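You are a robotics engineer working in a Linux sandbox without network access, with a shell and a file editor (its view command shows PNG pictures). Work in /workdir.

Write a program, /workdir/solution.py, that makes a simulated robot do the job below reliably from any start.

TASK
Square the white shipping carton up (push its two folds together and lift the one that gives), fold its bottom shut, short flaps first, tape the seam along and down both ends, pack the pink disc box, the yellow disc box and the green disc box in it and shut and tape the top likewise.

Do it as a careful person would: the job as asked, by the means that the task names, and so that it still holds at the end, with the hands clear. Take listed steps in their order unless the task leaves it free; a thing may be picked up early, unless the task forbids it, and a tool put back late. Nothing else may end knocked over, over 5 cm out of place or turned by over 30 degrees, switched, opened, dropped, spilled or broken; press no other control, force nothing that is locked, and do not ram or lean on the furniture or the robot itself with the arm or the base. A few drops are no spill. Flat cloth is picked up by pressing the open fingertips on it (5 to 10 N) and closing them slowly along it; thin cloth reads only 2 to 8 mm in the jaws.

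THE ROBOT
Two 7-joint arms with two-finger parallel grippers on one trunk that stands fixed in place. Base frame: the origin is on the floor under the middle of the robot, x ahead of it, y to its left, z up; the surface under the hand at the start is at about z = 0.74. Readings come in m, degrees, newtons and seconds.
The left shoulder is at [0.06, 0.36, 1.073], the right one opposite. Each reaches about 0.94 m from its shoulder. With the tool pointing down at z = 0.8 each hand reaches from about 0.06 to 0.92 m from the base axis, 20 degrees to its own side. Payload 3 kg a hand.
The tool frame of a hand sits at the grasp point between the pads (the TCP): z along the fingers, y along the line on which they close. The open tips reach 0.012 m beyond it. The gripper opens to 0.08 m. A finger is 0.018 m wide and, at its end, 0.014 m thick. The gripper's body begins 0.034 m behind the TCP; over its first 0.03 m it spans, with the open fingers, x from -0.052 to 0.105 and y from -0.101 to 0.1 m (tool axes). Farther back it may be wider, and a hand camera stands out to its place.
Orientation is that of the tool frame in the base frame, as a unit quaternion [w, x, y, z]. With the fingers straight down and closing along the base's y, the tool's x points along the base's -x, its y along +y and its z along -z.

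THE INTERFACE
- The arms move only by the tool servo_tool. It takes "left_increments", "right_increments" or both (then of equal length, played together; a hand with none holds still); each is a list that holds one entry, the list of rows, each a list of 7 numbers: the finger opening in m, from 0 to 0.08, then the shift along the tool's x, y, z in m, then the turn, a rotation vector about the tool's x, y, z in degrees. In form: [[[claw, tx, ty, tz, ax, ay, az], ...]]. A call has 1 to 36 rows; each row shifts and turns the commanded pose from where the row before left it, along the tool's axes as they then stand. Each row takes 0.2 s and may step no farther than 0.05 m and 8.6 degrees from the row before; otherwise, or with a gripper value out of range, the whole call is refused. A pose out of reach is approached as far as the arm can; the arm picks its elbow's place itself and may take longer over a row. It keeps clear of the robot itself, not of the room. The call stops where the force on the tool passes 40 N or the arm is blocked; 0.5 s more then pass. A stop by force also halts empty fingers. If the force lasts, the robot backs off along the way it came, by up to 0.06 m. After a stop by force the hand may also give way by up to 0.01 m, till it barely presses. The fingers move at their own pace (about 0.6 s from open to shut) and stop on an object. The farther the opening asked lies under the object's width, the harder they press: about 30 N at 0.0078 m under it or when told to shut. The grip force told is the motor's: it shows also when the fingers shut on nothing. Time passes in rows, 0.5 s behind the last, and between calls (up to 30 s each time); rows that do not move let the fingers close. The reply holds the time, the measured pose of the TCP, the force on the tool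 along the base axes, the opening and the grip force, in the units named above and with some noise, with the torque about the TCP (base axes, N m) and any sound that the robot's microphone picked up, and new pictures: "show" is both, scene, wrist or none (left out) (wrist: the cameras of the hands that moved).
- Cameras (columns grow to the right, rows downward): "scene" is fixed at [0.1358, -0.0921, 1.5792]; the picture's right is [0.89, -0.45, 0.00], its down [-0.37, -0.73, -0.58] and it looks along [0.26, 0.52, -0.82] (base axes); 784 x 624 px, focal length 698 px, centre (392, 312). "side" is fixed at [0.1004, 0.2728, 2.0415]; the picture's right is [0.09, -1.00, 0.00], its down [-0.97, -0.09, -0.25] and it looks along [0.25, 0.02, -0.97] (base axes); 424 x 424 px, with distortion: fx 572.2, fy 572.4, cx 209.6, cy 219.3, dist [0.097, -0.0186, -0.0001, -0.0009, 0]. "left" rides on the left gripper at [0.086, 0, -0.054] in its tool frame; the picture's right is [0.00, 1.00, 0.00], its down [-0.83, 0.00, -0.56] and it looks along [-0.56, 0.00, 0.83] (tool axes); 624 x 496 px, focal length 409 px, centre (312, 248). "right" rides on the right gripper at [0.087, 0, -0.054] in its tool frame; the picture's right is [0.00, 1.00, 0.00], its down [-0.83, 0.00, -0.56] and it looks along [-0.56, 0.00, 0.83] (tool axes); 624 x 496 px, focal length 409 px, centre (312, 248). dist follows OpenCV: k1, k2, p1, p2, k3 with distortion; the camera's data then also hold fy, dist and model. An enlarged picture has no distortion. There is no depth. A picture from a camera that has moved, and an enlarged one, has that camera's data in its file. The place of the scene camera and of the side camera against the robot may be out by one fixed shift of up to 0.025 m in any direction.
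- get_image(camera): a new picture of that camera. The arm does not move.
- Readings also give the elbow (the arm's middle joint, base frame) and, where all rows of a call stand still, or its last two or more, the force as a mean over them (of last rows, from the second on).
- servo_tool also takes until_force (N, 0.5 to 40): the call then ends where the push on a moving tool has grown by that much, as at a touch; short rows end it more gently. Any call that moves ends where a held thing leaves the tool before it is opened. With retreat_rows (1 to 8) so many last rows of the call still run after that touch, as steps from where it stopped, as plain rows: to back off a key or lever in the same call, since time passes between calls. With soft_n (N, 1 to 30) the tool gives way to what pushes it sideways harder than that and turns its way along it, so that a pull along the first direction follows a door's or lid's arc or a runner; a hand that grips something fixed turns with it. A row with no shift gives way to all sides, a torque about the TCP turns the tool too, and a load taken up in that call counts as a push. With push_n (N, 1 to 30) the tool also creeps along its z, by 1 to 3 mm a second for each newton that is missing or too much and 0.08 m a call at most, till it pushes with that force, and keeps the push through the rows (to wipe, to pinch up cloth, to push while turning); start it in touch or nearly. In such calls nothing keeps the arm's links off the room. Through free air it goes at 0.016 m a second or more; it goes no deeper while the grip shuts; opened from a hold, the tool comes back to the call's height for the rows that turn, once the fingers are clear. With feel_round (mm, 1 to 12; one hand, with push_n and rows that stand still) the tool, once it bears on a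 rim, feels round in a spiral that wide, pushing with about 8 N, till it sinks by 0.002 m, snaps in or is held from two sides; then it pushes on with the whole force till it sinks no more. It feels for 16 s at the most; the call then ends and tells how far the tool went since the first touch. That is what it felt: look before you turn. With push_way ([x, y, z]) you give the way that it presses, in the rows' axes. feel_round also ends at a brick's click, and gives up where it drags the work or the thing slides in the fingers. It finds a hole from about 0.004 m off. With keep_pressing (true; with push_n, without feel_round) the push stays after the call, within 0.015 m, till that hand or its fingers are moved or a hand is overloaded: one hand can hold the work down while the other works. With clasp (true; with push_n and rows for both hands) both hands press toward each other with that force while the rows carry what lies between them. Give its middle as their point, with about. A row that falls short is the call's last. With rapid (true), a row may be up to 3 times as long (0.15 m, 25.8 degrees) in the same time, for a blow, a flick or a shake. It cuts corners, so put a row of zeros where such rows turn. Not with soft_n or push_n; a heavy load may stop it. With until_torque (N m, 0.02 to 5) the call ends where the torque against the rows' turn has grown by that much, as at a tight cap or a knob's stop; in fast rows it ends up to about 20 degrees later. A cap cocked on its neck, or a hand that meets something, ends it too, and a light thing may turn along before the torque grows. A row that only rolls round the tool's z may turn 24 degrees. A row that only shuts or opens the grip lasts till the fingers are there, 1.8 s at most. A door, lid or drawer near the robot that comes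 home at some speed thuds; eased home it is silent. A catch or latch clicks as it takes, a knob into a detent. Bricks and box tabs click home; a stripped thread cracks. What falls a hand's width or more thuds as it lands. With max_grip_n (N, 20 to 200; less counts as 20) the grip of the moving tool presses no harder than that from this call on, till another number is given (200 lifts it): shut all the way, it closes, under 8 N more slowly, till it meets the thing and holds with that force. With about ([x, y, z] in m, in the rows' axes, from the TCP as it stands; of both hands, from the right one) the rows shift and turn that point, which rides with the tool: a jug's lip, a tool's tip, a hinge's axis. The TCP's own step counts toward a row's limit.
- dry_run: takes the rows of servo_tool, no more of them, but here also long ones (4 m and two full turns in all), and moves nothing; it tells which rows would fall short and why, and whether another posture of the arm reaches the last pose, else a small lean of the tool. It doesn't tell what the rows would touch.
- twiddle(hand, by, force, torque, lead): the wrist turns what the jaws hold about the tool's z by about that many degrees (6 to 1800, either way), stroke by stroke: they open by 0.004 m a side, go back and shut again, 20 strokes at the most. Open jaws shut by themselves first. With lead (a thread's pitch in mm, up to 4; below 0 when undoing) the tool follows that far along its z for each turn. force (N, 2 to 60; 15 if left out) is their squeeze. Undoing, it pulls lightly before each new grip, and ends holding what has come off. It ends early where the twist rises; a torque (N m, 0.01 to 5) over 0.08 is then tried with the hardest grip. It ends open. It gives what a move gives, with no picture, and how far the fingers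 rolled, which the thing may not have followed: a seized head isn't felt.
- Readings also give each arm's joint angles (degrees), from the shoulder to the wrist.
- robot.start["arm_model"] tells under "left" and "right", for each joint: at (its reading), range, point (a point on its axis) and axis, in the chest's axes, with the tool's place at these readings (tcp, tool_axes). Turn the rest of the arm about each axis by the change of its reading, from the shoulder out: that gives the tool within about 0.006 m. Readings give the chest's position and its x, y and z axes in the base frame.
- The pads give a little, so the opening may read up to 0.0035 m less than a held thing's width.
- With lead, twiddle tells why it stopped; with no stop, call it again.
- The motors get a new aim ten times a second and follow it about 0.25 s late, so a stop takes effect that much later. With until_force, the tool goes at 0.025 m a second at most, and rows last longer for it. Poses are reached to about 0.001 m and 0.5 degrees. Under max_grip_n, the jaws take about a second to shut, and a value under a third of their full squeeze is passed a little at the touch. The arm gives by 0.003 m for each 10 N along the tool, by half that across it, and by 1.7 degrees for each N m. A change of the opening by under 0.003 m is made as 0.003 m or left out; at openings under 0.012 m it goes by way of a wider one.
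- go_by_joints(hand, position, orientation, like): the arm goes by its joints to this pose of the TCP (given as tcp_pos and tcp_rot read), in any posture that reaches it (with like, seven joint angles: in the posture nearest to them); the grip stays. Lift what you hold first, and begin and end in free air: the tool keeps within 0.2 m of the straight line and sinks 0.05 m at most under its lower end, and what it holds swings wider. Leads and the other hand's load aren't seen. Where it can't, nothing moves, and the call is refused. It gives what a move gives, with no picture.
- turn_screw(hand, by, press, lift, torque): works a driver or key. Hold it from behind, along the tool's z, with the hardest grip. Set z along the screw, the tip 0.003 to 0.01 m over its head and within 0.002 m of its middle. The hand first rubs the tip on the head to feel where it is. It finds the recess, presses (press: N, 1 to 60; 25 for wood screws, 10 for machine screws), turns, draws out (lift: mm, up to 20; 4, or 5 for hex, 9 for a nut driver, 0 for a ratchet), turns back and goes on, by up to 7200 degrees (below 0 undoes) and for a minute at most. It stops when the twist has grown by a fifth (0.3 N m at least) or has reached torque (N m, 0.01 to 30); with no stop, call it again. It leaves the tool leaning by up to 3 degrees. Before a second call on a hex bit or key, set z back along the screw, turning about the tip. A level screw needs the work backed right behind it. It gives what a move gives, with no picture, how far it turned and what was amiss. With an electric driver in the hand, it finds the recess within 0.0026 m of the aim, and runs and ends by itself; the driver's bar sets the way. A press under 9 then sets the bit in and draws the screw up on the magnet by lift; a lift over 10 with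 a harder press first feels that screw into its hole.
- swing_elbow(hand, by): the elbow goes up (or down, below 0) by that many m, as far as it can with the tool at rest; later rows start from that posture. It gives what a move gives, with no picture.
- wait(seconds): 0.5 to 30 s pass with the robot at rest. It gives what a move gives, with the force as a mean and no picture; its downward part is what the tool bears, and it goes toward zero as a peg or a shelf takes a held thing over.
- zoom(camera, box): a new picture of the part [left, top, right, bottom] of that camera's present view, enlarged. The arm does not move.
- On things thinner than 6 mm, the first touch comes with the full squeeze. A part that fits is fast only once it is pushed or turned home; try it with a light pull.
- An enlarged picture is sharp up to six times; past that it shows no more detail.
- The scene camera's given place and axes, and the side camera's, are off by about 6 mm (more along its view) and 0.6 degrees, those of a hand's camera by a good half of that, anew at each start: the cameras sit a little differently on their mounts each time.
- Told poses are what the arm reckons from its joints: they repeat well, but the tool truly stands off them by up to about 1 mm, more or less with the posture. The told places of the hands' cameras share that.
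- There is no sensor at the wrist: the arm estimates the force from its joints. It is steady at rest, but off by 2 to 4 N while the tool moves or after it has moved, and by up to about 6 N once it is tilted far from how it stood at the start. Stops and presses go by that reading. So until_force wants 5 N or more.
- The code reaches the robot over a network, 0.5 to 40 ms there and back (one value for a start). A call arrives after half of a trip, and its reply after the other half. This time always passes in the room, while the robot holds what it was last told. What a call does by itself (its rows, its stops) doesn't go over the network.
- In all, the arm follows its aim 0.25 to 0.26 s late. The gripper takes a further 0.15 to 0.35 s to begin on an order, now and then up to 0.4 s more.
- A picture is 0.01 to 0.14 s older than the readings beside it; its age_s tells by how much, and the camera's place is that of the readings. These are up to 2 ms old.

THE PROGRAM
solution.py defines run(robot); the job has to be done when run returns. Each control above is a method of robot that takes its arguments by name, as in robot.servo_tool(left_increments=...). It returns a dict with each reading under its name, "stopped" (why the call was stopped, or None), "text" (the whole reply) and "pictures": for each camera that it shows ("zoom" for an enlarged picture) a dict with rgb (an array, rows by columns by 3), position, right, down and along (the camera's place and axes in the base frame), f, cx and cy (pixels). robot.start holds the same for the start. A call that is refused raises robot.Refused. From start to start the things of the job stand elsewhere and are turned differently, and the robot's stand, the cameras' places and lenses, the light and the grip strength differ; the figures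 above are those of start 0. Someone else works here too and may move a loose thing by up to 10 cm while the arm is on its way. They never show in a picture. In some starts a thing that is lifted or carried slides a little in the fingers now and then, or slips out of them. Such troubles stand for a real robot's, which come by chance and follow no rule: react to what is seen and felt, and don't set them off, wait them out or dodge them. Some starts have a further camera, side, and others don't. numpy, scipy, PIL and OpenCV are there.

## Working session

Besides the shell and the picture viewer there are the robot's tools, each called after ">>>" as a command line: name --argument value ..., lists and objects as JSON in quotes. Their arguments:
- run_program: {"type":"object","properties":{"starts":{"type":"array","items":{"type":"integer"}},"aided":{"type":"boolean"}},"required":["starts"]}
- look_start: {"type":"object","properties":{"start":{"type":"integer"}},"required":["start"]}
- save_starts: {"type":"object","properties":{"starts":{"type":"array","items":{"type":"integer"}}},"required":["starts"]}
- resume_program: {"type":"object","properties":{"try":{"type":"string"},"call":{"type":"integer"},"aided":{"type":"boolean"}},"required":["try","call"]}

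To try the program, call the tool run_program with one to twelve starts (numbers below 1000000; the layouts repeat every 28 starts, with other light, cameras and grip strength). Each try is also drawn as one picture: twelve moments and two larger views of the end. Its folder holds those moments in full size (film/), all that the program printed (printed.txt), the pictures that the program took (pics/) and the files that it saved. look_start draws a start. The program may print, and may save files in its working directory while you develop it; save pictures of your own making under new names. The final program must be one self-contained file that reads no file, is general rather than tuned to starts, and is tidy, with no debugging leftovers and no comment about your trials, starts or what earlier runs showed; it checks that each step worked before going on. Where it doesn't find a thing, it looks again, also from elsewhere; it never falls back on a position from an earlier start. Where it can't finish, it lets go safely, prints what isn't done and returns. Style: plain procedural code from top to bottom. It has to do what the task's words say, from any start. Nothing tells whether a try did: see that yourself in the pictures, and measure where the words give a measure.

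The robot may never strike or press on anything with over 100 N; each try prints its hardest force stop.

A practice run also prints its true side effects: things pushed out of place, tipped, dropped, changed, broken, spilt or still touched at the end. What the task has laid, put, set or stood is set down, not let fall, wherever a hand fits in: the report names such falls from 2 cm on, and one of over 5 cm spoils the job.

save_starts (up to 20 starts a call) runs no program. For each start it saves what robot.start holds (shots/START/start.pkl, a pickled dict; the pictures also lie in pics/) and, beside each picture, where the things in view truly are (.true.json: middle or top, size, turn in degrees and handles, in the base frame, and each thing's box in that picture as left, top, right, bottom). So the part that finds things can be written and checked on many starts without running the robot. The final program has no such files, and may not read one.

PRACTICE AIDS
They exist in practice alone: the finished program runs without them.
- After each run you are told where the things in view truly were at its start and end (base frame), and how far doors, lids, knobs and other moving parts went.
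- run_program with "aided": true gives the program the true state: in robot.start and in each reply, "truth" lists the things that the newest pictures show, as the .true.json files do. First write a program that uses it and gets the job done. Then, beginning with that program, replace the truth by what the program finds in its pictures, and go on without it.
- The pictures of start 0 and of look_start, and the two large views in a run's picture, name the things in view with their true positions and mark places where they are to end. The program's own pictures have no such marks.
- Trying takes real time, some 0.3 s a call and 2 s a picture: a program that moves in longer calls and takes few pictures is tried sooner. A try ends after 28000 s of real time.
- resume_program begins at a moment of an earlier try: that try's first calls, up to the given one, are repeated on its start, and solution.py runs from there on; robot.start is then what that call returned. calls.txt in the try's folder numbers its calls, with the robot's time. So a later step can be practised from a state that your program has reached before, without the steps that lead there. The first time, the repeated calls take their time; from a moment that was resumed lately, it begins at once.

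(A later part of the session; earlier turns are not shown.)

```bash
cd /workdir; cat src/job.py
```

```text
# ---------------------------------------------------------------- taking hold and letting go

def grip(hand, least, most, what):
    if not least < set_jaws(hand, 0.0) < most:
        raise Snag('the %s does not sit in the hand' % what)


def withdraw(hand, opening, by=0.05):
    set_jaws(hand, opening)
    S['held'].pop(hand, None)
    work(**{hand: shifted(hand, -by * S[hand][1][:, 2])}, step=0.01)


def put_back(hand):
    """Sets what the hand holds down where it was taken."""
    home = S['held'][hand]
    if np.linalg.norm((S[hand][0] - home[0])[:2]) > 0.01:
        move(**{hand: raised(home, 0.25)}, step=0.02, turn=4)
    servo(**{hand: raised(home, 0.03)}, step=0.012)
    servo(**{hand: raised(home, -0.004)}, step=0.003, until_force=6)
    note('down', hand)
    withdraw(hand, 0.07)


def let_go():
    """Sets down what the hands hold, and takes them up."""
    for hand in HANDS:
        sync(hand)
        if jaws(hand) < 0.015:
            S['held'].pop(hand, None)
        if hand not in S['held'] and S[hand][2] == 0:
            if jaws(hand) > 0.0012:
                servo(**{hand: shifted(hand, -0.04 * Z)}, step=0.004, until_force=6)
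            servo(**{hand: S[hand][:2] + (min(jaws(hand) + 0.015, 0.08),)}, hold=3)
        servo(**{hand: shifted(hand, 0.015 * (Z - S[hand][1][:, 2]))}, step=0.005)
    for hand in HANDS:
        servo(**{hand: above(S[hand])}, step=0.015)
    for hand in list(S['held']):
        put_back(hand)


# ---------------------------------------------------------------- making room

def carried_along(pose, start, end):
    """Where a hand's pose goes if it rides on a thing that goes from start to end."""
    turn = rot(Z, end[2] - start[2])
    return placed(0 * Z, end) + turn @ (pose[0] - placed(0 * Z, start)), turn @ pose[1], pose[2]


def lower_onto(name, hand, grasp, height):
    """Takes the open hand down round a thing, by where it sees the thing from this height."""
    move(**{hand: raised(grasp, height)}, step=0.025)
    seen = seen_again(name, hand)
    if seen is None:
        raise Snag('the %s is not where it was' % name)
    grasp, S['at'][name] = carried_along(grasp, S['at'][name], seen), seen
    move(**{hand: raised(grasp, height - 0.025)}, step=0.015)
    work(**{hand: grasp}, step=0.006, until_force=8)


def shift_box(colour, kept_clear):
    """Slides a box to a place where it is in nobody's way and can be taken squarely."""
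    def go(_):
        options = [(box, grasp, goal) for box, grasp in box_grasps(colour)[:6]
                   for goal in itertools.islice(free_places(colour, box, grasp, kept_clear), 0, 12, 6)]
        return options[reach_one_of('left', [[grasp, carried_along(grasp, box, goal)] for box, grasp, goal in options])]

    box, grasp, goal = approach(colour, go, 'left')
    print('   shift', colour, I(box * (1e3, 1e3, 1)), I(goal * (1e3, 1e3, 1)), 'askew %d' % wrap(azimuth(grasp[1][:, 0]) - box[2]))
    lower_onto(colour, 'left', grasp, 0.05)
    grip('left', 0.027, 0.07, colour + ' box')
    note('grip', 'left')
    there = carried_along(grasp, box, goal)[:2] + (0.0,)
    work(left=[raised(S['left'], 0.003), raised(there, 0.003), there], step=0.006, turn=4)
    withdraw('left', grasp[2])
    S['at'][colour] = goal
    find_again(colour, True)


def drag_flat_carton(goal, gain):
    """Open fingertips press on the carton's middle and take it along. They turn farther than it is to turn, as it lags."""
    def go(flat):
        route = drag_route(flat, goal)
        options = [(hand, [tip_at(placed(0.012 * Z, at), frame(-Z, heading(flat[2] + turn + gain * (at[2] - flat[2]))), 0.08)
                           for at in route]) for hand in HANDS for turn in (90, 270)]
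        hand, path = min(options, key=lambda option: strain(*option))
        print('   route', hand, *[I(at * (1e3, 1e3, 1)) for at in route])
        make_way(hand)
        reach(hand, path)
        return hand, path

    hand, path = approach('flat carton', go, *HANDS)
    move(**{hand: raised(path[0], 0.012)}, step=0.02)
    free = force(hand)[2]
    for depth in np.arange(0.003, 0.014, 0.002):
        work(**{hand: raised(path[0], -depth)}, step=0.005, hold=2)
        if force(hand)[2] - free > 8:
            break
    work(**{hand: [raised(pose, -depth) for pose in path]}, step=0.007, turn=3, hold=2)
    work(**{hand: shifted(hand, 0.03 * Z)}, step=0.01)
    see_carton('flat carton', goal)


def lay_out():
    """Chooses where to work, clears that place of boxes and brings the flat carton there."""
    S['work'] = choose_work_place()
    print('   work', I(S['work'] * (1e3, 1e3, 1)), S['dbg'])
    goal = choose_flat_place(carton(), S['work'])
    print('   flat', I(goal * (1e3, 1e3, 1)), S['dbg'])
    needed = np.vstack([work_sweep(S['work']), flat_sweep(goal)])
    for colour in COLOURS:
        if room(needed, [colour]) < 0.014:
            find_again(colour, True)
            shift_box(colour, needed)
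    gain = 1.1
    for _ in range(6):
        if same_place(carton(), goal, 0.012, 5):
            return
        asked = wrap(goal[2] - carton()[2])
        drag_flat_carton(goal, gain)
        if abs(asked) > 8:
            gain = np.clip(gain / max(1 - wrap(goal[2] - carton()[2]) / asked, 0.1), 1, 2)
    raise Snag('the flat carton does not come to its place')


# ---------------------------------------------------------------- squaring the carton up and turning it over

def square_up():
    """Pushes the folds together and lifts them, well past square, as the card springs back. Leaves it on a short wall."""
    def go(flat):
        wide = [raised(pose, 0.012) for pose in fold_poses(flat, 2, 0, -0.024, 0)]
        reach_both([[first] + path[::5] for first, path in zip(wide, fold_paths(flat, OPENING))])
        return flat, wide

    flat, wide = approach('flat carton', go, *HANDS)
    opening, aside = fold_paths(flat, OPENING), heading(flat[2] + 90)
    move(*wide, step=0.02)
    work(opening[0][0], opening[1][0], step=0.004)
    work(*opening, hold=2)
    pause(30)
    pause(15)
    work(*fold_paths(flat, EASING))
    work(shifted('left', 0.03 * (Z + aside)), shifted('right', 0.03 * Z - 0.02 * aside), step=0.006)


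def is_squared():
    return see_carton('lying sleeve', lying_pose(carton()))


def stand_up(shut):
    """Pinches a long flap of the lying carton, and stands the carton at the work place with that end on top."""
    def go(lying):
        path = standing_path(lying, S['work'], shut)
        make_way('right')
        reach('right', path)
        return path

    before, pinch, *swing = approach(S['form'], go, *HANDS)
    move(right=before)
    work(right=pinch, step=0.01)
    grip('right', 0.0012, 0.006, 'flap')
    work(right=swing, step=0.008, turn=4, hold=2)
    set_jaws('right', 0.04)
    work(right=shifted('right', 0.05 * Z), step=0.01)


def stands(shut):
    return see_carton(standing_form(shut), opened(S['work'], 0 if shut else 5))


def standing_form(shut):
    return 'standing carton' if shut else 'standing sleeve'


def tip_over():
    """Takes the carton between both hands and lays it on its far end, with its mouth toward the robot."""
    pose = carton()
    reach_both([[first] + path[::3] for first, path in zip(clasp_poses(pose, pose, 0, 0, -0.025), tipping_paths(pose, S['work'], 0))])
    work(*clasp_poses(pose, pose, 0, 0, -0.025), step=0.01, until_force=10)
    work(*clasp_poses(pose, pose, 0, 0, -0.008), step=0.008, hold=3)
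    free = force('left') - force('right')
    for press in np.arange(0.002, 0.013, 0.0015):
        work(*clasp_poses(pose, pose, 0, 0, press), step=0.004, hold=3)
        if (force('left') - force('right') - free) @ heading(pose[2] + 90) > 22:
            break
    else:
        raise Snag('the carton is not between the hands')
    work(*tipping_paths(pose, S['work'], press), step=0.006, turn=3, hold=2)
    work(*clasp_poses(pose, S['work'], 90, 0, -0.025), step=0.006)


def lies():
    return see_carton('lying carton', opened(S['work']))


# ---------------------------------------------------------------- folding the flaps

SHORT_FLAPS, LONG_FLAPS = [4, 5], [6, 7]


def fold_short_flaps(packed):
    """Folds both at once, so that the carton stays where it is, and holds them past level till the creases have set."""
    def go(pose):
        far, near = (short_flap_path(pose, packed, end, 100 if packed else 105) for end in (1, -1))
        return (near, far) if reach_both((far[::5], near[::5]), (near[::5], far[::5])) else (far, near)

    left, right = approach(S['form'], go, *HANDS)
    move(left[0], right[0], step=0.02)
    work(left, right)
    note('shorts', 'left', 'right')
    pause(20)
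    work(left[:8:-1], right[:8:-1])


def short_flaps_folded(packed):
    see_carton(S['form'], np.r_[carton()[:4], 62, 62, carton()[LONG_FLAPS]], *SHORT_FLAPS)
    return carton()[SHORT_FLAPS].min() > 35


def fold_long_flaps(packed):
    """The left hand keeps the short flaps down till the right long flap lies on them, and then folds the left one."""
    def go(pose):
        keeping, lefts, rights = long_flap_paths(pose, packed, packed)
        reach_both((keeping[:1] + keeping + [lefts[0], lefts[-1]], rights[:1] + rights[-1:] * 5))
        return keeping, lefts, rights, heading(pose[2] + 90)

    keeping, lefts, rights, aside = approach(S['form'], go, *HANDS)
    move(raised(keeping[0], 0.056), rights[0], step=0.02)
    work(left=keeping[0], step=0.006, hold=2)
    work(right=rights, step=0.005)
    work(left=keeping[1:] + lefts[:1], step=0.02)
    work(left=lefts, step=0.005)
    work(raised(lefts[-1], -0.0035), raised(rights[-1], -0.0035), hold=2)
    note('longs', 'left', 'right')
    pause(20)
    work(lefts[:-7:-1], rights[:-7:-1], step=0.01)
    work(shifted('left', 0.02 * (Z + aside)), shifted('right', 0.02 * (Z - aside)), step=0.01)


def long_flaps_folded(packed):
    see_carton(S['form'], opened(carton(), 0, 80, 50), *LONG_FLAPS)
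    return carton()[LONG_FLAPS].min() > 30


def spread_long_flaps():
    """Bends both long flaps outward, so that the hand can go down to the rim between them."""
    def go(pose):
        paths = spreading_paths(pose)
        reach_both([path[::5] for path in paths])
        return paths

    paths = approach(S['form'], go, *HANDS)
    move(*(raised(path[0], 0.03) for path in paths), step=0.02)
    work(*paths, step=0.006, hold=10)
    work(*([path[4], path[3], raised(path[3], 0.06)] for path in paths), step=0.01)


def long_flaps_spread():
    see_carton(S['form'], opened(carton(), 0, 0, -58), *LONG_FLAPS)
    return carton()[LONG_FLAPS].max() < -40


# ---------------------------------------------------------------- taping

def roll(top, ahead, *keys):
    """Takes the roller through these places (way, height, lean). Gives what was heard."""
    S['heard'] = []
    work(right=[rolling(top, ahead, *key) for key in keys], step=0.004, turn=3, hold=3)
    S['log'] += ' %s:%s%s' % (I(np.array(keys[-1][:2]) * 1e3), I([force('right') @ ahead, force('right')[2]]), ''.join(w[0] for w in S['heard']))
    if not 0.018 < jaws('right') < 0.026:
        raise Snag('the tape gun does not sit in the hand')
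    return S['heard']


def bear_on_wall(top, ahead, way, height, lean):
    """Brings the roller in toward an end wall till it presses the tape on. Gives how far along the seam it then is."""
    inward = -np.sign(way)
    roll(top, ahead, (way, height, lean))
    free, loose = force('right'), jaws('right')
    for _ in range(16):
        way += 0.0015 * inward
        heard = roll(top, ahead, (way, height, lean))
        if (force('right') - free) @ ahead * inward > 5.5 or jaws('right') > loose + 0.0003:
            return way
        if inward > 0 and 'rip' in heard:
            return way + 0.001
    raise Snag('the roller does not meet the wall')


def run_tape(top, ahead, holding):
    """Up the far end, along the seam and down the near end, where tipping the gun back cuts the tape."""
    S['log'] = '   '
    move(right=[rolling(top, ahead, -0.13, 0.03, -8), rolling(top, ahead, -0.126, DOWN, -8)], step=0.01)
    free = force('right')[2]
    way = bear_on_wall(top, ahead, -0.121, DOWN, -8)
    if 'rip' not in roll(top, ahead, (way, -0.003, -8)):
        raise Snag('the tape does not stick')
    roll(top, ahead, *[(way + 0.01 * (1 - cos(b)), 0.0125 * sin(b) - 0.003, -8) for b in (30, 60, 90)])
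    height = 0.0095
    for way in (-0.085, -0.06, -0.03, 0, 0.03, 0.06, 0.096):
        if 'snap' in roll(top, ahead, (way, height, np.interp(way, (-0.1, 0, 0.096), (-8, -18, 36)))):
            raise Snag('the tape is cut too soon')
        height += np.clip(0.0002 * (force('right')[2] - free - 8), -0.001, 0.002)
        if way == 0:
            work(left=holding[1:5], step=0.02)
            work(left=holding[5], step=0.004, hold=2)
    roll(top, ahead, (0.104, height - 0.001, 40), (0.113, 0.006, 45), (0.12, 0.003, 50))
    way = bear_on_wall(top, ahead, 0.12, -0.008, 56)
    roll(top, ahead, (way, -0.012, 56), (way, DOWN, 56))
    for lean in range(48, 19, -4):
        if 'snap' in roll(top, ahead, (way + 0.001, DOWN, lean)):
            break
    else:
        raise Snag('the tape is not cut')
    print(S.pop('log'))
    work(right=[rolling(top, ahead, 0.135, DOWN + 0.008, lean), rolling(top, ahead, 0.145, 0.06, lean)], step=0.012)


def tape_seam(packed):
    def go(pose):
        top, ahead, left = site(pose, rim_height(packed) + 0.0015)
        grasp, holding = gun_grasp(S['at']['tape gun'], 0.07), holding_path(pose, packed)
        beside = rolling(top - 0.15 * left, ahead, -0.13, 0.03, -8)
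        reach_both((holding[:1] * 5 + holding + holding[-1:] * 4, [grasp, raised(grasp, 0.27), beside] + taping_path(pose, packed)))
        return top, ahead, left, grasp, holding, beside

    find_again('tape gun')
    top, ahead, left, grasp, holding, beside = approach(S['form'], go, 'left')
    move(left=raised(holding[0], 0.06))
    work(left=holding[0], step=0.005, hold=2)
    lower_onto('tape gun', 'right', grasp, 0.07)
    grip('right', 0.019, 0.025, 'tape gun')
    S['held']['right'] = S['right']
    look('right')
    work(right=raised(S['right'], 0.02), step=0.005)
    work(right=raised(S['right'], 0.25), step=0.012)
    move(right=beside, step=0.02, turn=4)
    look('right')
    run_tape(top, ahead, holding)
    work(left=raised(holding[-1], 0.06), step=0.01)
    work(right=rolling(top - 0.2 * left, ahead, 0.1, 0.06, 30), step=0.02, turn=4)
    put_back('right')


def shows_tape(views, points):
    tones = [lookup(view['tone'], project(view, points)) for view in views]
    print('     tape', [round(float(np.mean(tone[:, :2].sum(1) > 0.5)), 2) for tone in tones])
    return any(np.mean(tone[:, :2].sum(1) > 0.5) > 0.85 for tone in tones)


def is_taped(packed):
    """The flaps lie flat, and there is tape along the seam and down both ends."""
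    if not see_carton('taped carton' if packed else 'taped sleeve', carton()[:3]):
        return False
    pose, views, top = carton(), S['views'], rim_height(packed) + 0.001
    taped = shows_tape(views, placed(lattice(np.linspace(-0.095, 0.095, 20), (-0.008, 0.008), [top]), pose))
    for end in (-1, 1):
        points = placed(lattice([end * (LENGTH + 0.001)], (-0.008, 0, 0.008), top - np.linspace(0.008, 0.028, 5)), pose)
        taped = taped and (end < 0 and shows_tape(views, points)
                           or shows_tape(look_at(points.mean(0), -end * heading(pose[2]), 62, 0.36), points))
    return taped


# ---------------------------------------------------------------- packing

def square_grasps(colour):
    return [grasp for way in (0, 180) for grasp in [box_grasp(S['at'][colour] + (0, 0, way))]
            if room(hand_points(grasp, raised(grasp, 0.025), raised(grasp, 0.05)), other_things(colour)) > 0.012]


def pack(colour):
    """Takes a box by its faces, a little off its middle, and stands it in the carton."""
    def go(_):
        grasps, put = square_grasps(colour), slot_pose(carton(), SLOTS[colour])
        return grasps[reach_one_of('left', [[grasp, raised(grasp, 0.2), raised(put, 0.2), put] for grasp in grasps])], put

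    find_again(colour, True)
    for _ in range(3):
        if not square_grasps(colour):
            shift_box(colour, placed(slab(0.15, 0.15, 0.04), carton()))
    grasp, put = approach(colour, go, 'left')
    lower_onto(colour, 'left', grasp, 0.05)
    grip('left', 0.028, 0.035, colour + ' box')
    S['held']['left'] = S['left']
    work(left=raised(S['left'], 0.2), step=0.015)
    move(left=[raised(put, 0.2), raised(put, 0.17)], step=0.02, turn=6)
    if seen_again(S['form'], 'right') is None:
        put = slot_pose(find_again(S['form']), SLOTS[colour])
        move(left=raised(put, 0.17), step=0.02, turn=6)
    servo(left=put, step=0.006, until_force=8)
    note('in', 'left')
    if S['left'][0][2] > put[0][2] + 0.025:
        raise Snag('the %s box does not go in' % colour)
    withdraw('left', 0.037, 0.11)


def is_packed(colour):
    see_carton(S['form'], carton())
    points = placed(slab(LENGTH - 0.02, WIDTH - 0.015, 0.08), carton())
    tones = [lookup(view['tone'], project(view, points)) for view in S['views']]
    print('     inside', [round(float(np.mean(likeness(tone, colour) > 0.4)), 2) for tone in tones])
    if any(np.mean(likeness(tone, colour) > 0.4) > 0.03 for tone in tones):
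        del S['at'][colour]
    return colour not in S['at']


# ---------------------------------------------------------------- the job

STEPS = [('look the table over', survey, None), ('bring the flat carton within reach', lay_out, None),
         ('square the carton up', square_up, is_squared), ('stand it bottom up', stand_up, stands, False),
         ('fold the short bottom flaps', fold_short_flaps, short_flaps_folded, False),
         ('fold the long bottom flaps', fold_long_flaps, long_flaps_folded, False),
         ('tape the bottom', tape_seam, is_taped, False),
         ('lay the carton down', tip_over, lies), ('stand it upright', stand_up, stands, True),
         ('spread the long top flaps', spread_long_flaps, long_flaps_spread),
         *[('pack the %s box' % colour, pack, is_packed, colour) for colour in COLOURS],
         ('fold the short top flaps', fold_short_flaps, short_flaps_folded, True),
         ('fold the long top flaps', fold_long_flaps, long_flaps_folded, True),
         ('tape the top', tape_seam, is_taped, True)]


def carry_out(words, action, check, *arguments):
    """Does a step, and again if it has not worked. Tells whether it is done."""
    for _ in range(3):
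        try:
            try:
                action(*arguments)
            except Snag as snag:
                print('SNAG Trouble while trying to %s: %s.' % (words, snag))
                trouble()
                let_go()
                if check is None:
                    continue
            if check is None or check(*arguments):
                return True
            print('SNAG not done', words)
        except Snag as snag:
            print('SNAG Cannot go on: %s.' % snag)
            return False
    return False
```

```bash
cd /workdir; cat src/see.py
```

```text
# ---------------------------------------------------------------- pictures

WOOD = np.array([0.14, 0.23])
# Each paint: the middle of its log(red / green) and log(green / blue), and how far they stray.
PAINTS = {'wood': (0.14, 0.23, 0.06, 0.09), 'white': (-0.01, -0.02, 0.07, 0.08), 'pink': (0.27, 0.01, 0.09, 0.09),
          'yellow': (0.11, 0.5, 0.08, 0.12), 'green': (-0.26, 0.2, 0.11, 0.08), 'orange': (0.38, 0.64, 0.13, 0.22),
          'red': (0.85, 0.05, 0.35, 0.16)}


def prepare(camera, picture):
    """A view: the camera's data, and the picture as two hues and a lightness.
    A camera's colour cast is the one under which its first picture shows the most white together with the most wood."""
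    logs = np.log(cv2.GaussianBlur(picture['rgb'].astype(np.float32), (0, 0), 0.7) + 8)
    tone = np.dstack([logs[..., 0] - logs[..., 1], logs[..., 1] - logs[..., 2], logs.mean(2) - np.percentile(logs.mean(2), 70)])
    if camera not in S['casts']:
        hues, bins = tone[tone[..., 2] > -0.4][:, :2], np.linspace(-0.255, 0.255, 52)
        white, wood = (cv2.GaussianBlur(np.histogram2d(*(hues - paint).T, bins)[0], (0, 0), 2) for paint in (0, WOOD))
        S['casts'][camera] = np.array(np.unravel_index((wood * np.sqrt(white)).argmax(), wood.shape)) * 0.01 - 0.25
    tone[..., :2] -= S['casts'][camera]
    if camera in HANDS:
        tone[378:] = np.nan
    told = np.array(picture['position']), np.column_stack([picture[k] for k in ('right', 'down', 'along')])
    return mounted(dict(camera=camera, told=told, f=picture['f'], centre=np.array([picture['cx'], picture['cy']]) - 0.5,
                        tone=tone), S['mounts'])


def mounted(view, mounts):
    """The view as it truly stands, given how far each hand's camera is shifted and turned on its mount."""
    mount = mounts[HANDS.index(view['camera'])] if view['camera'] in HANDS else np.zeros(6)
    origin, axes = view['told']
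    return dict(view, origin=origin + axes @ mount[:3], axes=axes @ Rotation.from_rotvec(mount[3:], degrees=True).as_matrix())


def project(view, points):
    seen = (points - view['origin']) @ view['axes']
    return view['centre'] + view['f'] * seen[..., :2] / np.maximum(seen[..., 2:], 1e-3)


def lookup(image, pixels):
    """The image's values at the pixels, nan outside it."""
    flat = pixels.reshape(-1, 2).astype(np.float32)
    padded = np.pad(flat, ((0, -len(flat) % 1024), (0, 0))).reshape(-1, 1024, 2)
    values = cv2.remap(image, padded, None, cv2.INTER_LINEAR, borderValue=(np.nan,) * 3)
    return values.reshape(padded.size // 2, -1)[:len(flat)].reshape(pixels.shape[:-1] + image.shape[2:])


def likeness(tone, paint):
    a, b, da, db = PAINTS[paint]
    return 1 / (1 + (((tone[..., 0] - a) / da) ** 2 + ((tone[..., 1] - b) / db) ** 2) ** 2)


def find_table(views):
    """The table's direction, its near edge and its edge along the wall, from where its wood shows."""
    x, y = np.meshgrid(np.arange(0.1, 1.15, 0.005), np.arange(-0.8, 0.8, 0.005), indexing='ij')
    cells = np.dstack([x, y, np.full_like(x, TABLE)])
    tones = [lookup(view['tone'], project(view, cells)) for view in views]
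    wood = np.any([(likeness(tone, 'wood') > 0.4) & (tone[..., 2] > -0.8) for tone in tones], 0)
    cells = cells[cv2.morphologyEx(np.uint8(wood), cv2.MORPH_OPEN, np.ones((9, 9))) > 0]
    if len(cells) < 2000:
        raise Snag('the table is not seen')
    found = []
    for yaw in np.arange(-60, 60.1, 0.5):
        ahead, left = cells @ heading(yaw), cells @ heading(yaw + 90)
        near, far_left = np.percentile(ahead, 0.3), np.percentile(left, 99.7)
        found.append((np.exp((near - ahead) / 0.03).sum() + np.exp((left - far_left) / 0.03).sum(), yaw, near, far_left))
    return max(found)[1:]


# ---------------------------------------------------------------- shapes: painted flat faces, in a thing's own axes

LENGTH, WIDTH, DEPTH, FLAP = 0.1015, 0.0715, 0.1, 0.07
BOX = np.array([0.038, 0.016, 0.038])
HUB = np.array([0.0375, 0.0095, 0.0525])
COLOURS = ('pink', 'yellow', 'green')


def panel(paint, middle, a, b):
    return paint, middle + np.array([a + b, b - a, -a - b, a - b])


def block(paint, middle, half):
    x, y, z = np.diag(half)
    return [panel(paint, middle + c, a, b) for c, a, b in ((z, x, y), (x, y, z), (-x, y, z), (y, x, z), (-y, x, z))]


def disc(paint, middle, radius):
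    return paint, middle + radius * np.array([heading(a) for a in range(0, 360, 20)])


def box_shape(colour):
    return lambda: block(colour, BOX[2] * Z, BOX)


def gun_shape():
    """The handle, the tape roll and its hub. The gun's x points from the handle to the roller."""
    return block('red', np.array([-0.087, -0.018, 0.0285]), (0.065, 0.0095, 0.016)) + [
        disc('orange', HUB, 0.0545), disc('red', HUB + 0.001 * Z, 0.037)]


def leaflet_shape():
    up = 0.1485 * (cos(63) * X + sin(63) * Z)
    return [panel('white', up, up, 0.21 * Y)]


def table_shape():
    """The table's top, from its near corner at the wall."""
    return [panel('wood', np.array([0.75, -0.75, 0]), 0.75 * X, 0.75 * Y)]


def flat_shape():
    """The flat carton's upper layer: the short wall on the left, the long one on the right, and their flaps."""
    return [panel('white', np.array([x, y, z]), deep * X, (half - 0.003 * (x != 0)) * Y)
            for y, z, half in ((0.1003, 0.0086, 0.07), (-0.07, 0.0115, 0.1003))
            for x, deep in ((-0.085, 0.035), (0, 0.05), (0.085, 0.035))]


def carton_shape(lying, shut):
    """The opened carton, standing or lying with its mouth toward -x, its other end shut or not.
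    Its pose goes on with its skew and with how far the mouth's flaps are folded in: the short ones, then the long ones."""
    def shape(skew, *angles):
        if lying:
            mouth, long, wide = -X, rot(X, -skew) @ Z, Y
            rim = LENGTH * long[2] * Z + DEPTH / 2 * mouth
        else:
            mouth, long, wide = Z, X, heading(90 - skew)
            rim = (DEPTH + (0.001 if shut else FLAP)) * Z
        faces = [panel('white', rim - DEPTH * mouth, LENGTH * long, WIDTH * wide)] * shut
        walls = [(k * LENGTH * long, WIDTH * wide, 0.0035) for k in (1, -1)] + [(k * WIDTH * wide, LENGTH * long, 0) for k in (1, -1)]
        for (out, side, drop), angle in zip(walls, angles):
            inward, narrow = -unit(out - unit(side) * (out @ unit(side))), side - 0.0042 * unit(side)
            flap = FLAP / 2 * (cos(angle) * mouth + sin(angle) * inward)
            faces += [panel('white', rim + out - (DEPTH + drop) / 2 * mouth, (DEPTH - drop) / 2 * mouth, side),
                      panel('white', rim + out - drop * mouth + flap, flap, narrow)]
            faces += [panel('white', rim + out - (DEPTH + FLAP / 2) * mouth, FLAP / 2 * mouth, narrow)] * (not shut)
        return faces
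    return shape


def taped_shape(height):
    return lambda: block('white', height / 2 * Z, (LENGTH + 0.001, WIDTH + 0.001, height / 2))


def placed(points, pose):
    """Points of a thing in the base frame; its pose is x, y and its turn."""
    return points @ rot(Z, pose[2]).T + (pose[0], pose[1], TABLE)


def faces_at(shape, pose):
    return [(paint, placed(corners, pose)) for paint, corners in shape(*pose[3:])]


def hidden(view, points, faces):
    rays, covered = points - view['origin'], np.zeros(len(points), bool)
    for _, corners in faces:
        sides = np.roll(corners, -1, 0) - corners
        normal = np.cross(sides[0], sides[1])
        share = (corners[0] - view['origin']) @ normal / (rays @ normal + 1e-15)
        inward = np.cross(normal, sides)
        covered |= (share < 0.999) & ((view['origin'] + share[:, None] * rays) @ inward.T > (corners * inward).sum(1)).all(1)
    return covered


# ---------------------------------------------------------------- fitting shapes to views

def edge_marks(faces):
    """Marks along all edges: the two corners that each lies between, how far along, and its face."""
    marks, first = [], 0
    for k, (_, corners) in enumerate(faces):
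        for i, side in enumerate(np.roll(corners, -1, 0) - corners):
            count = int(np.ceil(np.linalg.norm(side) / 0.009))
            marks += [(first + i, first + (i + 1) % len(corners), (j + 0.5) / count, k) for j in range(count)]
        first += len(corners)
    return [np.array(column) for column in zip(*marks)]


def mark_points(faces, marks):
    corners = np.vstack([corners for _, corners in faces])
    sides = corners[marks[1]] - corners[marks[0]]
    return corners[marks[0]] + marks[2][:, None] * sides, sides


def match_edges(view, faces, marks, reach):
    """For the marks in view: their numbers, their outward normals, the best edge within so many pixels, and how clear it is."""
    points, sides = mark_points(faces, marks)
    inner = np.array([corners.mean(0) for _, corners in faces])[marks[3]] - points
    inner = points + 0.003 * inner / np.linalg.norm(inner, axis=1, keepdims=True)
    pixels = project(view, points)
    tangents = project(view, points + 0.01 * sides) - pixels
    tangents /= np.linalg.norm(tangents, axis=1, keepdims=True) + 1e-9
    normals = tangents[:, ::-1] * (1, -1)
    normals *= np.where(((pixels - project(view, inner)) * normals).sum(1, keepdims=True) < 0, -1, 1)
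    steps = np.arange(-reach - 4, reach + 3)
    lines = pixels[:, None] + steps[:, None] * normals[:, None]
    tone = np.mean([lookup(view['tone'], lines + k * tangents[:, None]) for k in (-1.5, 0, 1.5)], 0)
    seen = np.flatnonzero(~np.isnan(tone).any((1, 2)) & ~hidden(view, inner, faces))
    tone = tone[seen]
    slope = np.linalg.norm((tone[:, 4:] - tone[:, 2:-2]) * (1.3, 1.3, 1), axis=2)
    before, here, after = slope[:, :-2], slope[:, 1:-1], slope[:, 2:]
    paints = np.array([paint for paint, _ in faces])[marks[3][seen]]
    painted = np.zeros(here.shape)
    for paint in set(paints):
        painted[paints == paint] = likeness(tone[paints == paint, 1:2 * reach + 2], paint)
    clear = here ** 2 / (here ** 2 + 0.08 ** 2) * (0.2 + 0.8 * painted) * (here >= before) * (here >= after)
    best = (np.arange(len(seen)), (clear * np.exp(-(steps[4:-2] / (reach + 1)) ** 2)).argmax(1))
    shift = best[1] - reach + np.clip((after - before)[best] / (2 * (2 * here - before - after)[best] + 1e-6), -0.5, 0.5)
    return seen, normals[seen], pixels[seen] + shift[:, None] * normals[seen], clear[best]


def agreement(views, shape, pose, reach=2):
    """A score for how well the shape's edges in view lie on edges, and the share of them that do."""
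    faces = faces_at(shape, pose)
    clear = np.concatenate([match_edges(view, faces, edge_marks(faces), reach)[3] for view in views])
    return (clear - 0.35).sum(), clear.sum() / max(len(clear), 30)


def pull_onto_edges(state, spread, prior, sights, reaches):
    """Changes the state till shapes' edges lie on those in the views. sights(state) lists views, each with a shape's faces.
    The state is taken to be within the spread of the prior, or of where it stands if there is none."""
    marks = [edge_marks(faces) for _, faces in sights(state)]
    for reach in reaches:
        matches = [match_edges(view, faces, mark, reach) for (view, faces), mark in zip(sights(state), marks)]
        weights = np.concatenate([match[3] for match in matches]) / 8

        def misses(at):
            return np.concatenate([((project(view, mark_points(faces, mark)[0][seen]) - pixels) * normals).sum(1)
                                   for (view, faces), mark, (seen, normals, pixels, _) in zip(sights(at), marks, matches)])

        miss, change = misses(state), np.zeros(len(state))
        J = np.column_stack([(misses(state + step / 50) - miss) * 50 for step in np.diag(spread)])
        for width in (reach, reach * 0.7, reach * 0.5, reach * 0.4):
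            weighted = J.T * weights / (1 + ((miss + J @ change) / width) ** 2) ** 2
            change = -np.linalg.solve(weighted @ J + np.eye(len(state)), weighted @ miss + np.nan_to_num((state - prior) / spread))
        state = state + change * spread
    return state


def refine(views, shape, pose, reaches=(14, 9, 6, 4, 3)):
    spread = np.array([0.02, 0.02, 10, 2, 4, 4, 4, 4][:len(pose)])
    return pull_onto_edges(np.array(pose, float), spread, np.r_[[np.nan] * 3, pose[3:]],
                           lambda at: [(view, faces) for faces in [faces_at(shape, at)] for view in views], reaches)


def calibrate(views, things):
    """Finds the mounts of the hands' cameras under which all views agree on the things, each a shape and its pose."""
    def sights(state):
        shapes = [faces_at(shape, pose) for (shape, _), pose in zip(things, state[12:].reshape(-1, 3))]
        return [(view, faces) for view in [mounted(view, state[:12].reshape(2, 6)) for view in views] for faces in shapes]

    state = np.concatenate([*S['mounts'], *(pose for _, pose in things)])
    spread = np.array(([0.002] * 3 + [0.22] * 3) * 2 + [0.02, 0.02, 10] * len(things))
    state = pull_onto_edges(state, spread, np.r_[np.zeros(12), state[12:] * np.nan], sights, (10, 8, 6, 4, 3, 3))
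    S['mounts'] = state[:12].reshape(2, 6)
    return state[12:].reshape(-1, 3)


def spots_on(faces):
    return [(paint, corners.mean(0) + share * (corner - corners.mean(0)))
            for paint, corners in faces for corner in corners[::len(corners) // 4] for share in (0.45, 0.85)]


def search(views, spots, places, turns, count=5):
    """The places and turns, well apart, at which a thing's spots (paint, point) show their paints best."""
    scores = np.zeros((len(turns), len(places)))
    for view, paint in [(view, paint) for view in views for paint in {paint for paint, _ in spots}]:
        shows = cv2.GaussianBlur(likeness(view['tone'], paint) * (view['tone'][..., 2] > -1.5), (0, 0), 1.5) - 0.3
        points = np.array([point for name, point in spots if name == paint])
        for k, turn in enumerate(turns):
            scores[k] += np.nansum(lookup(shows, project(view, places[:, None] + points @ rot(Z, turn).T)), 1)
    poses = []
    for _ in range(count):
        k, i = np.unravel_index(scores.argmax(), scores.shape)
        poses.append([*places[i, :2], turns[k]])
        scores[np.ix_(np.abs(wrap(turns - turns[k])) < 25, np.linalg.norm(places - places[i], axis=1) < 0.035)] = -np.inf
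    return poses


def best_fit(views, shape, poses):
    """The best of the poses once refined, after nudges that get it off any wrong edges."""
    def best(tries):
        return max((refine(views, shape, at) for at in tries), key=lambda at: agreement(views, shape, at))

    pose = best(poses)
    nudges = [np.r_[0.014 * heading(pose[2] + a)[:2], 0] for a in (0, 90, 180, 270)] + [(0, 0, a) for a in (-9, 0, 9)]
    return best([np.r_[pose[:3] + nudge, pose[3:]] for nudge in nudges])


def fit_flaps(views, shape, pose, flaps):
    """Tries each of these flaps at all its angles."""
    for k in flaps:
        tries = [np.r_[pose[:k], angle, pose[k + 1:]] for angle in np.r_[pose[k], -80:91:6]]
        pose = max(tries, key=lambda at: agreement(views, shape, at, 3)[0] - 3 * (at[k] != pose[k]))
    return refine(views, shape, pose, (6, 4, 3))


def table_places(step, near=0.0, far=0.62):
    a, b = np.meshgrid(np.arange(near, far, step), np.arange(0, 1.0, step))
    return S['corner'] + a.reshape(-1, 1) * S['inward'] - b.reshape(-1, 1) * np.cross(Z, S['inward'])


def wood_at(xs, ys):
    return [('wood', np.array([x, y, 0])) for x in xs for y in ys]


SHAPES = {colour: box_shape(colour) for colour in COLOURS}
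SHAPES.update({'tape gun': gun_shape, 'leaflet': leaflet_shape, 'flat carton': flat_shape,
               'lying sleeve': carton_shape(True, False), 'standing sleeve': carton_shape(False, False),
               'taped sleeve': taped_shape(DEPTH + FLAP + 0.001), 'lying carton': carton_shape(True, True),
               'standing carton': carton_shape(False, True), 'taped carton': taped_shape(DEPTH + 0.002)})
THINGS = COLOURS + ('tape gun', 'leaflet', 'flat carton')
SPOTS = {colour: spots_on(box_shape(colour)()) for colour in COLOURS}
SPOTS['leaflet'] = [('white', np.array([z / 2, y, z])) for z in (0.015, 0.06) for y in np.linspace(-0.19, 0.19, 7)] \
    + wood_at([-0.02], np.linspace(-0.2, 0.2, 7)) + wood_at([0.01], [-0.235, 0.235])
SPOTS['flat carton'] = spots_on(flat_shape()) + 2 * wood_at([-0.14, 0.14], [-0.15, -0.05, 0.05, 0.15]) \
    + 2 * wood_at([-0.1, 0, 0.1], [-0.19, 0.19])
SPOTS['tape gun'] = spots_on(gun_shape()[::6]) + [('orange', HUB + 0.046 * heading(a)) for a in range(0, 360, 45)]


def spot(name, guess, views):
    """The pose at which the views show a thing best, its score and the share of its edges that they show there.
    The opened carton, being as white as the leaflet, is only looked for near the guess."""
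    shape, places, turns = SHAPES[name], table_places(0.013), np.arange(0, 180 if name in COLOURS else 360, 10)
    if name == 'leaflet':
        places, turns = table_places(0.013, 0.3, 0.65), azimuth(S['inward']) + np.arange(-30, 31, 5)
    if name in THINGS:
        poses = search(views, SPOTS[name], places, turns, 6)
    else:
        places = places[(np.linalg.norm(places[:, :2] - guess[:2], axis=1) < 0.14) & (room(places[:, None], ['leaflet']) > 0.07)]
        poses = search(views, spots_on(shape(*guess[3:])), places, guess[2] + np.arange(-40, 41, 10), 6)
        poses = [np.r_[pose, guess[3:]] for pose in poses]
    pose = best_fit(views, shape, poses + [guess] * (guess is not None))
    return (pose,) + agreement(views, shape, pose)
```

```bash
cd /workdir; cat src/room.py src/find.py
```

```text
# ---------------------------------------------------------------- room on the table

def lattice(*ranges):
    return np.stack(np.meshgrid(*ranges, indexing='ij'), -1).reshape(-1, len(ranges))


def outline(half_x, half_y, *heights):
    points = lattice(*(np.linspace(-half, half, 2 + int(half / 0.008)) for half in (half_x, half_y)), heights)
    return points[(np.abs(points[:, 0]) == half_x) | (np.abs(points[:, 1]) == half_y)]


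def slab(half_x, half_y, height):
    return lattice(*(np.linspace(-half, half, 2 + int(half / 0.012)) for half in (half_x, half_y)), [height])


HAND_BODY = np.vstack([outline(0.021, 0.102, -0.034, -0.09), lattice([-0.052], [-0.022, 0.022], [-0.045, -0.08]),
                       lattice([0.075, 0.111], [-0.019, 0.019], [-0.05, -0.085]),
                       [0.055 * heading(a) - back * Z for a in range(0, 360, 45) for back in (0.15, 0.22, 0.29)]])
GUN_BODY = (np.array([HUB[:2] + 0.0545 * heading(a)[:2] for a in range(0, 360, 20)] + [(0.153, -0.05), (0.14, -0.063), (-0.153, -0.018)]))
GUN_BODY = (np.array([(x, y, z) for x, y in GUN_BODY for z in (0, 0.058)]) - GRIP[0]) @ GRIP[1]
# Blocks that hold each thing: middle and half sizes in its own axes, and how far it leans back.
BULK = {colour: [(BOX[2] * Z, BOX, 0)] for colour in COLOURS}
BULK['tape gun'] = [((0.0375, 0.0095, 0), (0.051, 0.051, 0.058), 0), ((-0.087, -0.018, 0), (0.067, 0.012, 0.046), 0),
                    ((0.115, -0.035, 0), (0.04, 0.028, 0.058), 0)]
BULK['leaflet'] = [((0.0445, 0, -0.0227), (0.05, 0.21, 0.297), 27)]
BULK['wall'] = [((0, 1.012, 0), (2, 1, 2), 0)]
BULK['flat carton'] = [((0, 0, 0), (0.12, 0.17, 0.012), 0)]
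BULK['standing carton'] = [((0, 0, 0), (LENGTH, WIDTH, 0.17), 0), ((0, 0, 0.125), (LENGTH, WIDTH + 0.062, 0.018), 0)]


def hand_points(*poses, holding=np.zeros((0, 3))):
    points = []
    for place, axes, opening in poses:
        fingers = [(x, y * (opening / 2 + thick), z) for x in (-0.009, 0.009) for y in (-1, 1)
                   for thick, z in ((0, 0.012), (0.014, 0.012), (0.02, -0.012), (0.025, -0.034))]
        points.append(place + np.vstack([fingers, HAND_BODY, holding]) @ axes.T)
    return np.vstack(points)


def room(points, names):
    """How near the points (the last axis but one) come to these things; below 0 if they reach into one."""
    least = np.full(points.shape[:-2], 1.0)
    for name in names:
        pose = S['at'][name]
        for middle, half, lean in BULK[name]:
            beyond = np.abs((points - placed(np.array(middle), pose)) @ (rot(Z, pose[2]) @ rot(Y, lean))) - half
            least = np.minimum(least, (np.linalg.norm(np.maximum(beyond, 0), axis=-1) + np.minimum(beyond.max(-1), 0)).min(-1))
    return least


def spread_over(points, poses):
    """Points that belong to the pose (0, 0, 0), at each of these poses."""
    turns = Rotation.from_rotvec(poses[:, 2:3] * Z, degrees=True).as_matrix()
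    return points @ turns.transpose(0, 2, 1) + (poses * (1, 1, 0))[:, None]


def room_at(points, poses, names):
    return np.concatenate([room(spread_over(points, poses[k:k + 100]), names) for k in range(0, len(poses), 100)])


def crowding(points, poses, moving=np.inf):
    """Grows where the points, put at the poses, come near the things on the table. A box costs no more than moving it."""
    points = points[np.unique(np.round(points / 0.008), axis=0, return_index=True)[1]]
    cost, S['gaps'] = 0, []
    for name, height in [(colour, 0.11) for colour in COLOURS] + [('tape gun', 0.11), ('leaflet', 0.3)]:
        gap = room_at(points[points[:, 2] < TABLE + height], poses, [name])
        S['gaps'].append(gap)
        cost = cost + np.minimum(5 * shortfall(gap, 0.025) + 0.5 * shortfall(gap, 0.06), moving if name in COLOURS else np.inf)
    return cost


def overhang(points, poses):
    return 8 * shortfall(((spread_over(points, poses) - S['corner']) @ S['inward']).min(1), 0.025)


def strain(hand, path):
    """The least that a path asks of an arm, the other arm aside."""
    Q = postures(hand, path[0])
    return follow(hand, Q, path, np.full((1, len(BALL_RADII), 3), 9.0))[0].min() if len(Q) else np.inf


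def cheapest(poses, costs, paths):
    """The pose at which its cost and the strain of the paths there, (hand, path) each, add up to the least.
    A pose that strains the arms tells against those near it."""
    feared, totals = np.zeros(len(poses)), {}
    for _ in range(50):
        k = np.argmin(costs + feared)
        if k in totals:
            break
        load = sum(min(strain(hand, path), 20) for hand, path in paths(poses[k]))
        totals[k] = costs[k] + load
        feared = np.maximum(feared, min(load, 20) * (1 - np.linalg.norm((poses - poses[k]) / (0.07, 0.07, 30), axis=1)))
        feared[k] = load
    best = min(totals, key=totals.get)
    S['dbg'] = '%.1f+%.1f n=%d gaps %s' % (costs[best], totals[best] - costs[best], len(totals), I([g[best] * 1e3 for g in S['gaps']]))
    S['dbg'] += ' ' + ','.join('%.1f' % strain(*p) for p in paths(poses[best]))
    if totals[best] > 40:
        raise Snag('there is no place on the table where the hands can do this')
    return poses[best]


def table_poses(step, turns):
    ahead, left, turn = lattice(np.arange(0.06, 0.36, step), np.arange(-0.6, -0.28, step), turns).T
    places = S['corner'] + np.outer(ahead, S['inward']) + np.outer(left, np.cross(Z, S['inward']))
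    return np.column_stack([places[:, :2], turn + azimuth(S['inward'])])


def work_sweep(pose):
    """Points of all that comes near the table while the carton that stands at a pose is worked on."""
    points = [hand_points(*taping_path(pose, packed), holding=GUN_BODY) for packed in (False, True)]
    return np.vstack(points + [hand_points(*sum(tipping_paths(pose, pose, -0.025), [])), hand_points(*short_flap_path(pose, True, 1, 100)[::4]),
                               hand_points(*sum(long_flap_paths(pose, True, True), [])), placed(slab(0.15, WIDTH + 0.01, 0.04), pose)])


def flat_sweep(flat):
    return np.vstack([hand_points(*sum(fold_paths(flat, OPENING + EASING, (12, 9, 0.02, 0.03)), [])), placed(slab(0.12, 0.17, 0.01), flat)])


def choose_work_place():
    """Where the carton is to stand: on the table, with room for the hands and the gun, and within easy reach."""
    poses = table_poses(0.018, np.arange(-30, 31, 6))
    reach = np.hypot(*(poses[:, :2] - 0.52 * heading(13)[:2]).T)
    costs = crowding(work_sweep(np.zeros(3)), poses, 3) + overhang(outline(LENGTH, WIDTH, 0), poses) + 40 * reach ** 2

    def paths(pose):
        keeping, lefts, _ = long_flap_paths(pose, True, True)
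        tipping = tipping_paths(pose, pose, 0)
        return [('right', taping_path(pose + off, True)) for off in ((0.008, 0, 4), (-0.008, 0, -4))] + [
            ('left', keeping + lefts[::9]), ('right', standing_path(opened(pose + (0.008, 0, 4)), pose, True)[::3]),
            ('left', tipping[0][::3]), ('right', tipping[1][::3]), ('left', holding_path(pose, True))]
    return cheapest(poses, costs, paths)


def opened(pose, skew=0, short=0, long=0):
    return np.r_[pose[:3], skew, short, short, long, long]


def lying_pose(flat):
    """Where the carton that is squared up from this flat pose comes to lie."""
    return opened(np.r_[placed(0.048 * Y, flat)[:2], flat[2]], 16)


def choose_flat_place(flat, work):
    """Where the flat carton is to lie, so that the hands get at its folds and can take it on to the work place."""
    poses = np.vstack([flat, table_poses(0.015, np.arange(-35, 26, 5))])
    costs = crowding(flat_sweep(np.zeros(3)), poses, 2) + overhang(outline(0.05, 0.15, 0), poses)
    costs += 40 * ((poses[:, :2] - work[:2]) ** 2).sum(1) + (wrap(poses[:, 2] - work[2]) / 40) ** 2 + (wrap(poses[:, 2] - flat[2]) / 90) ** 2
    costs[0] -= 1

    def paths(pose):
        folding = fold_paths(pose, OPENING + EASING, (30, 30, 1, 1))
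        return [('right', standing_path(lying_pose(pose + (0.008, 0, 4)), work, False)[::3]), ('left', folding[0]), ('right', folding[1])]
    return cheapest(poses, costs, paths)


def drag_route(start, goal):
    """The flat carton's poses on its way, by the place where it has the most room to turn."""
    turn, vias = wrap(goal[2] - start[2]), (start[:2] + goal[:2]) / 2 + lattice(*[np.arange(-0.15, 0.16, 0.025)] * 2)
    routes = np.array([[start, (*via, start[2] + first * turn), (*via, start[2] + second * turn), (*goal[:2], start[2] + turn)]
                       for via in vias for first, second in ((0.5, 0.5), (0, 0.5), (0.5, 1), (0, 1))])
    poses = np.concatenate([routes[:, :-1] + share * np.diff(routes, axis=1) for share in (0.25, 0.5, 0.75, 1)], 1)
    costs = crowding(placed(outline(0.12, 0.17, 0.01), np.zeros(3)), poses.reshape(-1, 3)) + overhang(outline(0.04, 0.04, 0), poses.reshape(-1, 3))
    costs = costs.reshape(len(routes), -1)
    lengths = np.linalg.norm(np.diff(routes[..., :2], axis=1), axis=2).sum(1)
    return list(routes[np.argmin(costs.max(1) + costs.mean(1) + 8 * lengths)])


def other_things(colour):
    return [name for name in S['at'] if name in BULK and name != colour]


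def box_grasp(box, askew=0, off=0.012, lean=0):
    way = heading(box[2] + askew)
    return placed(np.array([off, 0, BOX_GRIP]), box), frame(leaning(way, lean), way), 0.08 if askew else 0.056


def box_grasps(colour):
    """The grasps of a box that the hand has room for, the squarest first, each with the box's pose as the hand faces it."""
    found = []
    for way, askew, off, lean in lattice((0, 180), (0, -15, 15, -30, 30, -42, 42, -52, 52), (-0.012, 0, 0.012), (0, -15, 15)):
        box = S['at'][colour] + (0, 0, way)
        grasp = box_grasp(box, askew, off, lean)
        gap = room(hand_points(grasp, raised(grasp, 0.025), raised(grasp, 0.05)), other_things(colour))
        found += [(abs(askew) / 15 + abs(lean) / 15 + (off != 0.012) / 2 + 3 * shortfall(gap, 0.02), box, grasp)] * int(gap > 0.008)
    return [entry[1:] for entry in sorted(found, key=lambda entry: entry[0])]


def free_places(colour, box, grasp, kept_clear):
    """Where a box that is held by this grasp can be slid to: out of the way of the points, and with room for a square grasp."""
    here, others = np.zeros(3), other_things(colour)
    poses = box + lattice(*[np.arange(-0.16, 0.17, 0.02)] * 2, np.arange(-75, 76, 15))
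    body = placed(outline(BOX[0], BOX[1] + 0.005, 0.01, 2 * BOX[2]), here)
    hand = (hand_points(grasp) - placed(0 * Z, box)) @ rot(Z, box[2]) + TABLE * Z
    askew = wrap(azimuth(grasp[1][:, 0]) - box[2])
    costs = 6 * np.linalg.norm(poses[:, :2] - box[:2], axis=1) + np.abs(poses[:, 2] - box[2]) / 90 + overhang(body, poses)
    costs += 4 * shortfall(cKDTree(kept_clear).query(spread_over(body, poses))[0].min(1), 0.04)
    costs += 2 * shortfall(room_at(body, poses, others), 0.035)
    for turn in (0, askew):
        costs += 2 * shortfall(np.max([room_at(hand_points(box_grasp(here + (0, 0, turn + way))), poses, others)
                                       for way in (0, 180)], 0), 0.03)
    for k in np.argsort(costs)[:300]:
        way = box + np.linspace(0, 1, 8)[:, None] * (poses[k] - box)
        gaps = room_at(np.vstack([body, hand]), way, others)
        if gaps.min() > min(gaps[0], 0.008) - 0.003:
            yield poses[k]


# ---------------------------------------------------------------- finding things

CLEAR = 0.42


def look(*hands):
    return [prepare(hand, S['robot'].get_image(camera=hand)['pictures'][hand]) for hand in hands or HANDS]


def look_at(target, way, slope=62, distance=0.42):
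    """The views of a target, about along a way, from the hand on its side: none if that hand cannot get there."""
    hand = HANDS[int((target - placed(0 * Z, S['work'])) @ heading(S['work'][2] + 90) < -0.05)]
    try:
        make_way(hand)
        reach_one_of(hand, [[looking(target, rot(Z, turn) @ way, slope, distance)] for turn in (0, -25, 25, -50, 50)])
    except Snag:
        return []
    return look(hand)


def lookouts(guess, close=False):
    """Views from where the hands are, then from over the place where a thing should be, and from over each part of the table."""
    if not close:
        yield look()
    targets = [placed(np.array([0.25, -aside, 0]), S['at']['wall']) for aside in (0.45, 0.15, 0.75)]
    for target in targets if guess is None else [placed(0.05 * Z, guess)] + targets:
        views = look_at(target, S['inward'])
        if views:
            yield views


def find(*guesses, sights=None):
    """Each guess is a name and a pose or None. Notes the pose of the one that is seen best, and gives its name and the views."""
    for views in sights or lookouts(guesses[0][1]):
        name, pose, _, share = max(((name,) + spot(name, guess, views) for name, guess in guesses), key=lambda fit: fit[2])
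        judge(name, pose, share)
        if share > CLEAR:
            S['at'][name] = pose
            return name, views
    raise Snag('the %s is not found' % guesses[0][0])


def find_again(name, close=False):
    find((name, S['at'][name]), sights=lookouts(S['at'][name], close))
    return S['at'][name]


def note_table(pose):
    S['at']['wall'] = pose
    S.update(inward=heading(pose[2]), corner=placed(0 * Z, pose))
    S['wall'] = heading(pose[2] + 90), S['corner'] @ heading(pose[2] + 90) + 0.012


def survey():
    """Finds the table and all that stands on it, and how the hands' cameras sit on their mounts."""
    first = [prepare(camera, S['robot'].start['pictures'][camera]) for camera in HANDS + ('scene',)]
    yaw, near, left = find_table(first)
    note_table(np.r_[(near * heading(yaw) + left * heading(yaw + 90))[:2], yaw])
    S['work'] = np.r_[placed(np.array([0.2, -0.43, 0]), S['at']['wall'])[:2], yaw]
    park(*HANDS)
    views = look()
    seen = [(table_shape, refine(views + first[:2], table_shape, S['at']['wall'], (22, 14, 9, 6)))]
    seen += [(SHAPES[name], pose) for name in THINGS for pose, _, share in [spot(name, None, views)] if share > 0.3]
    note_table(calibrate(views + first[:2], seen)[0])
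    print('   table', I(S['at']['wall'] * (1e3, 1e3, 1)))
    for name in THINGS:
        find((name, None), sights=itertools.chain([[mounted(view, S['mounts']) for view in views]], lookouts(None, True)))
    S['form'] = 'flat carton'


def carton():
    return S['at'][S['form']]


def see_carton(form, guess, *flaps):
    """Parks the hands, and tells whether the carton has taken this form, near the guess. Notes it, and the angles of these flaps."""
    park(*HANDS)
    before, (S['form'], views) = S['form'], find((form, guess), (S['form'], carton()))
    if S['form'] != before:
        del S['at'][before]
    if flaps:
        S['at'][S['form']] = fit_flaps(views, SHAPES[S['form']], carton(), flaps)
        print('     flaps', I(carton()[3:]))
    print('     truth', brief(S['T']))
    S['views'] = views
    return S['form'] == form


def same_place(pose, other, shift=0.008, turn=4):
    return np.linalg.norm(pose[:2] - other[:2]) < shift and abs(wrap(pose[2] - other[2], 180)) < turn


def seen_again(name, *hands):
    """A thing's pose as these hands see it now, if it is near where it was."""
    shape, views = SHAPES[name], look(*hands)
    pose = refine(views, shape, S['at'][name])
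    share = agreement(views, shape, pose, 3)[1]
    judge(name, pose, share, 'again')
    return pose if share > 0.4 and same_place(pose, S['at'][name], 0.012, 12) else None


def approach(name, go, *hands):
    """go(pose) takes the hands over a thing. It is called anew if the thing has been moved meanwhile. Gives what go gives."""
    for _ in range(4):
        planned = S['at'][name]
        outcome, pose = go(planned), seen_again(name, *hands)
        if pose is not None and same_place(pose, planned):
            return outcome
        park(*hands)
        if same_place(find_again(name, name in COLOURS), planned):
            return go(S['at'][name])
    raise Snag('the %s does not stay in its place' % name)
```

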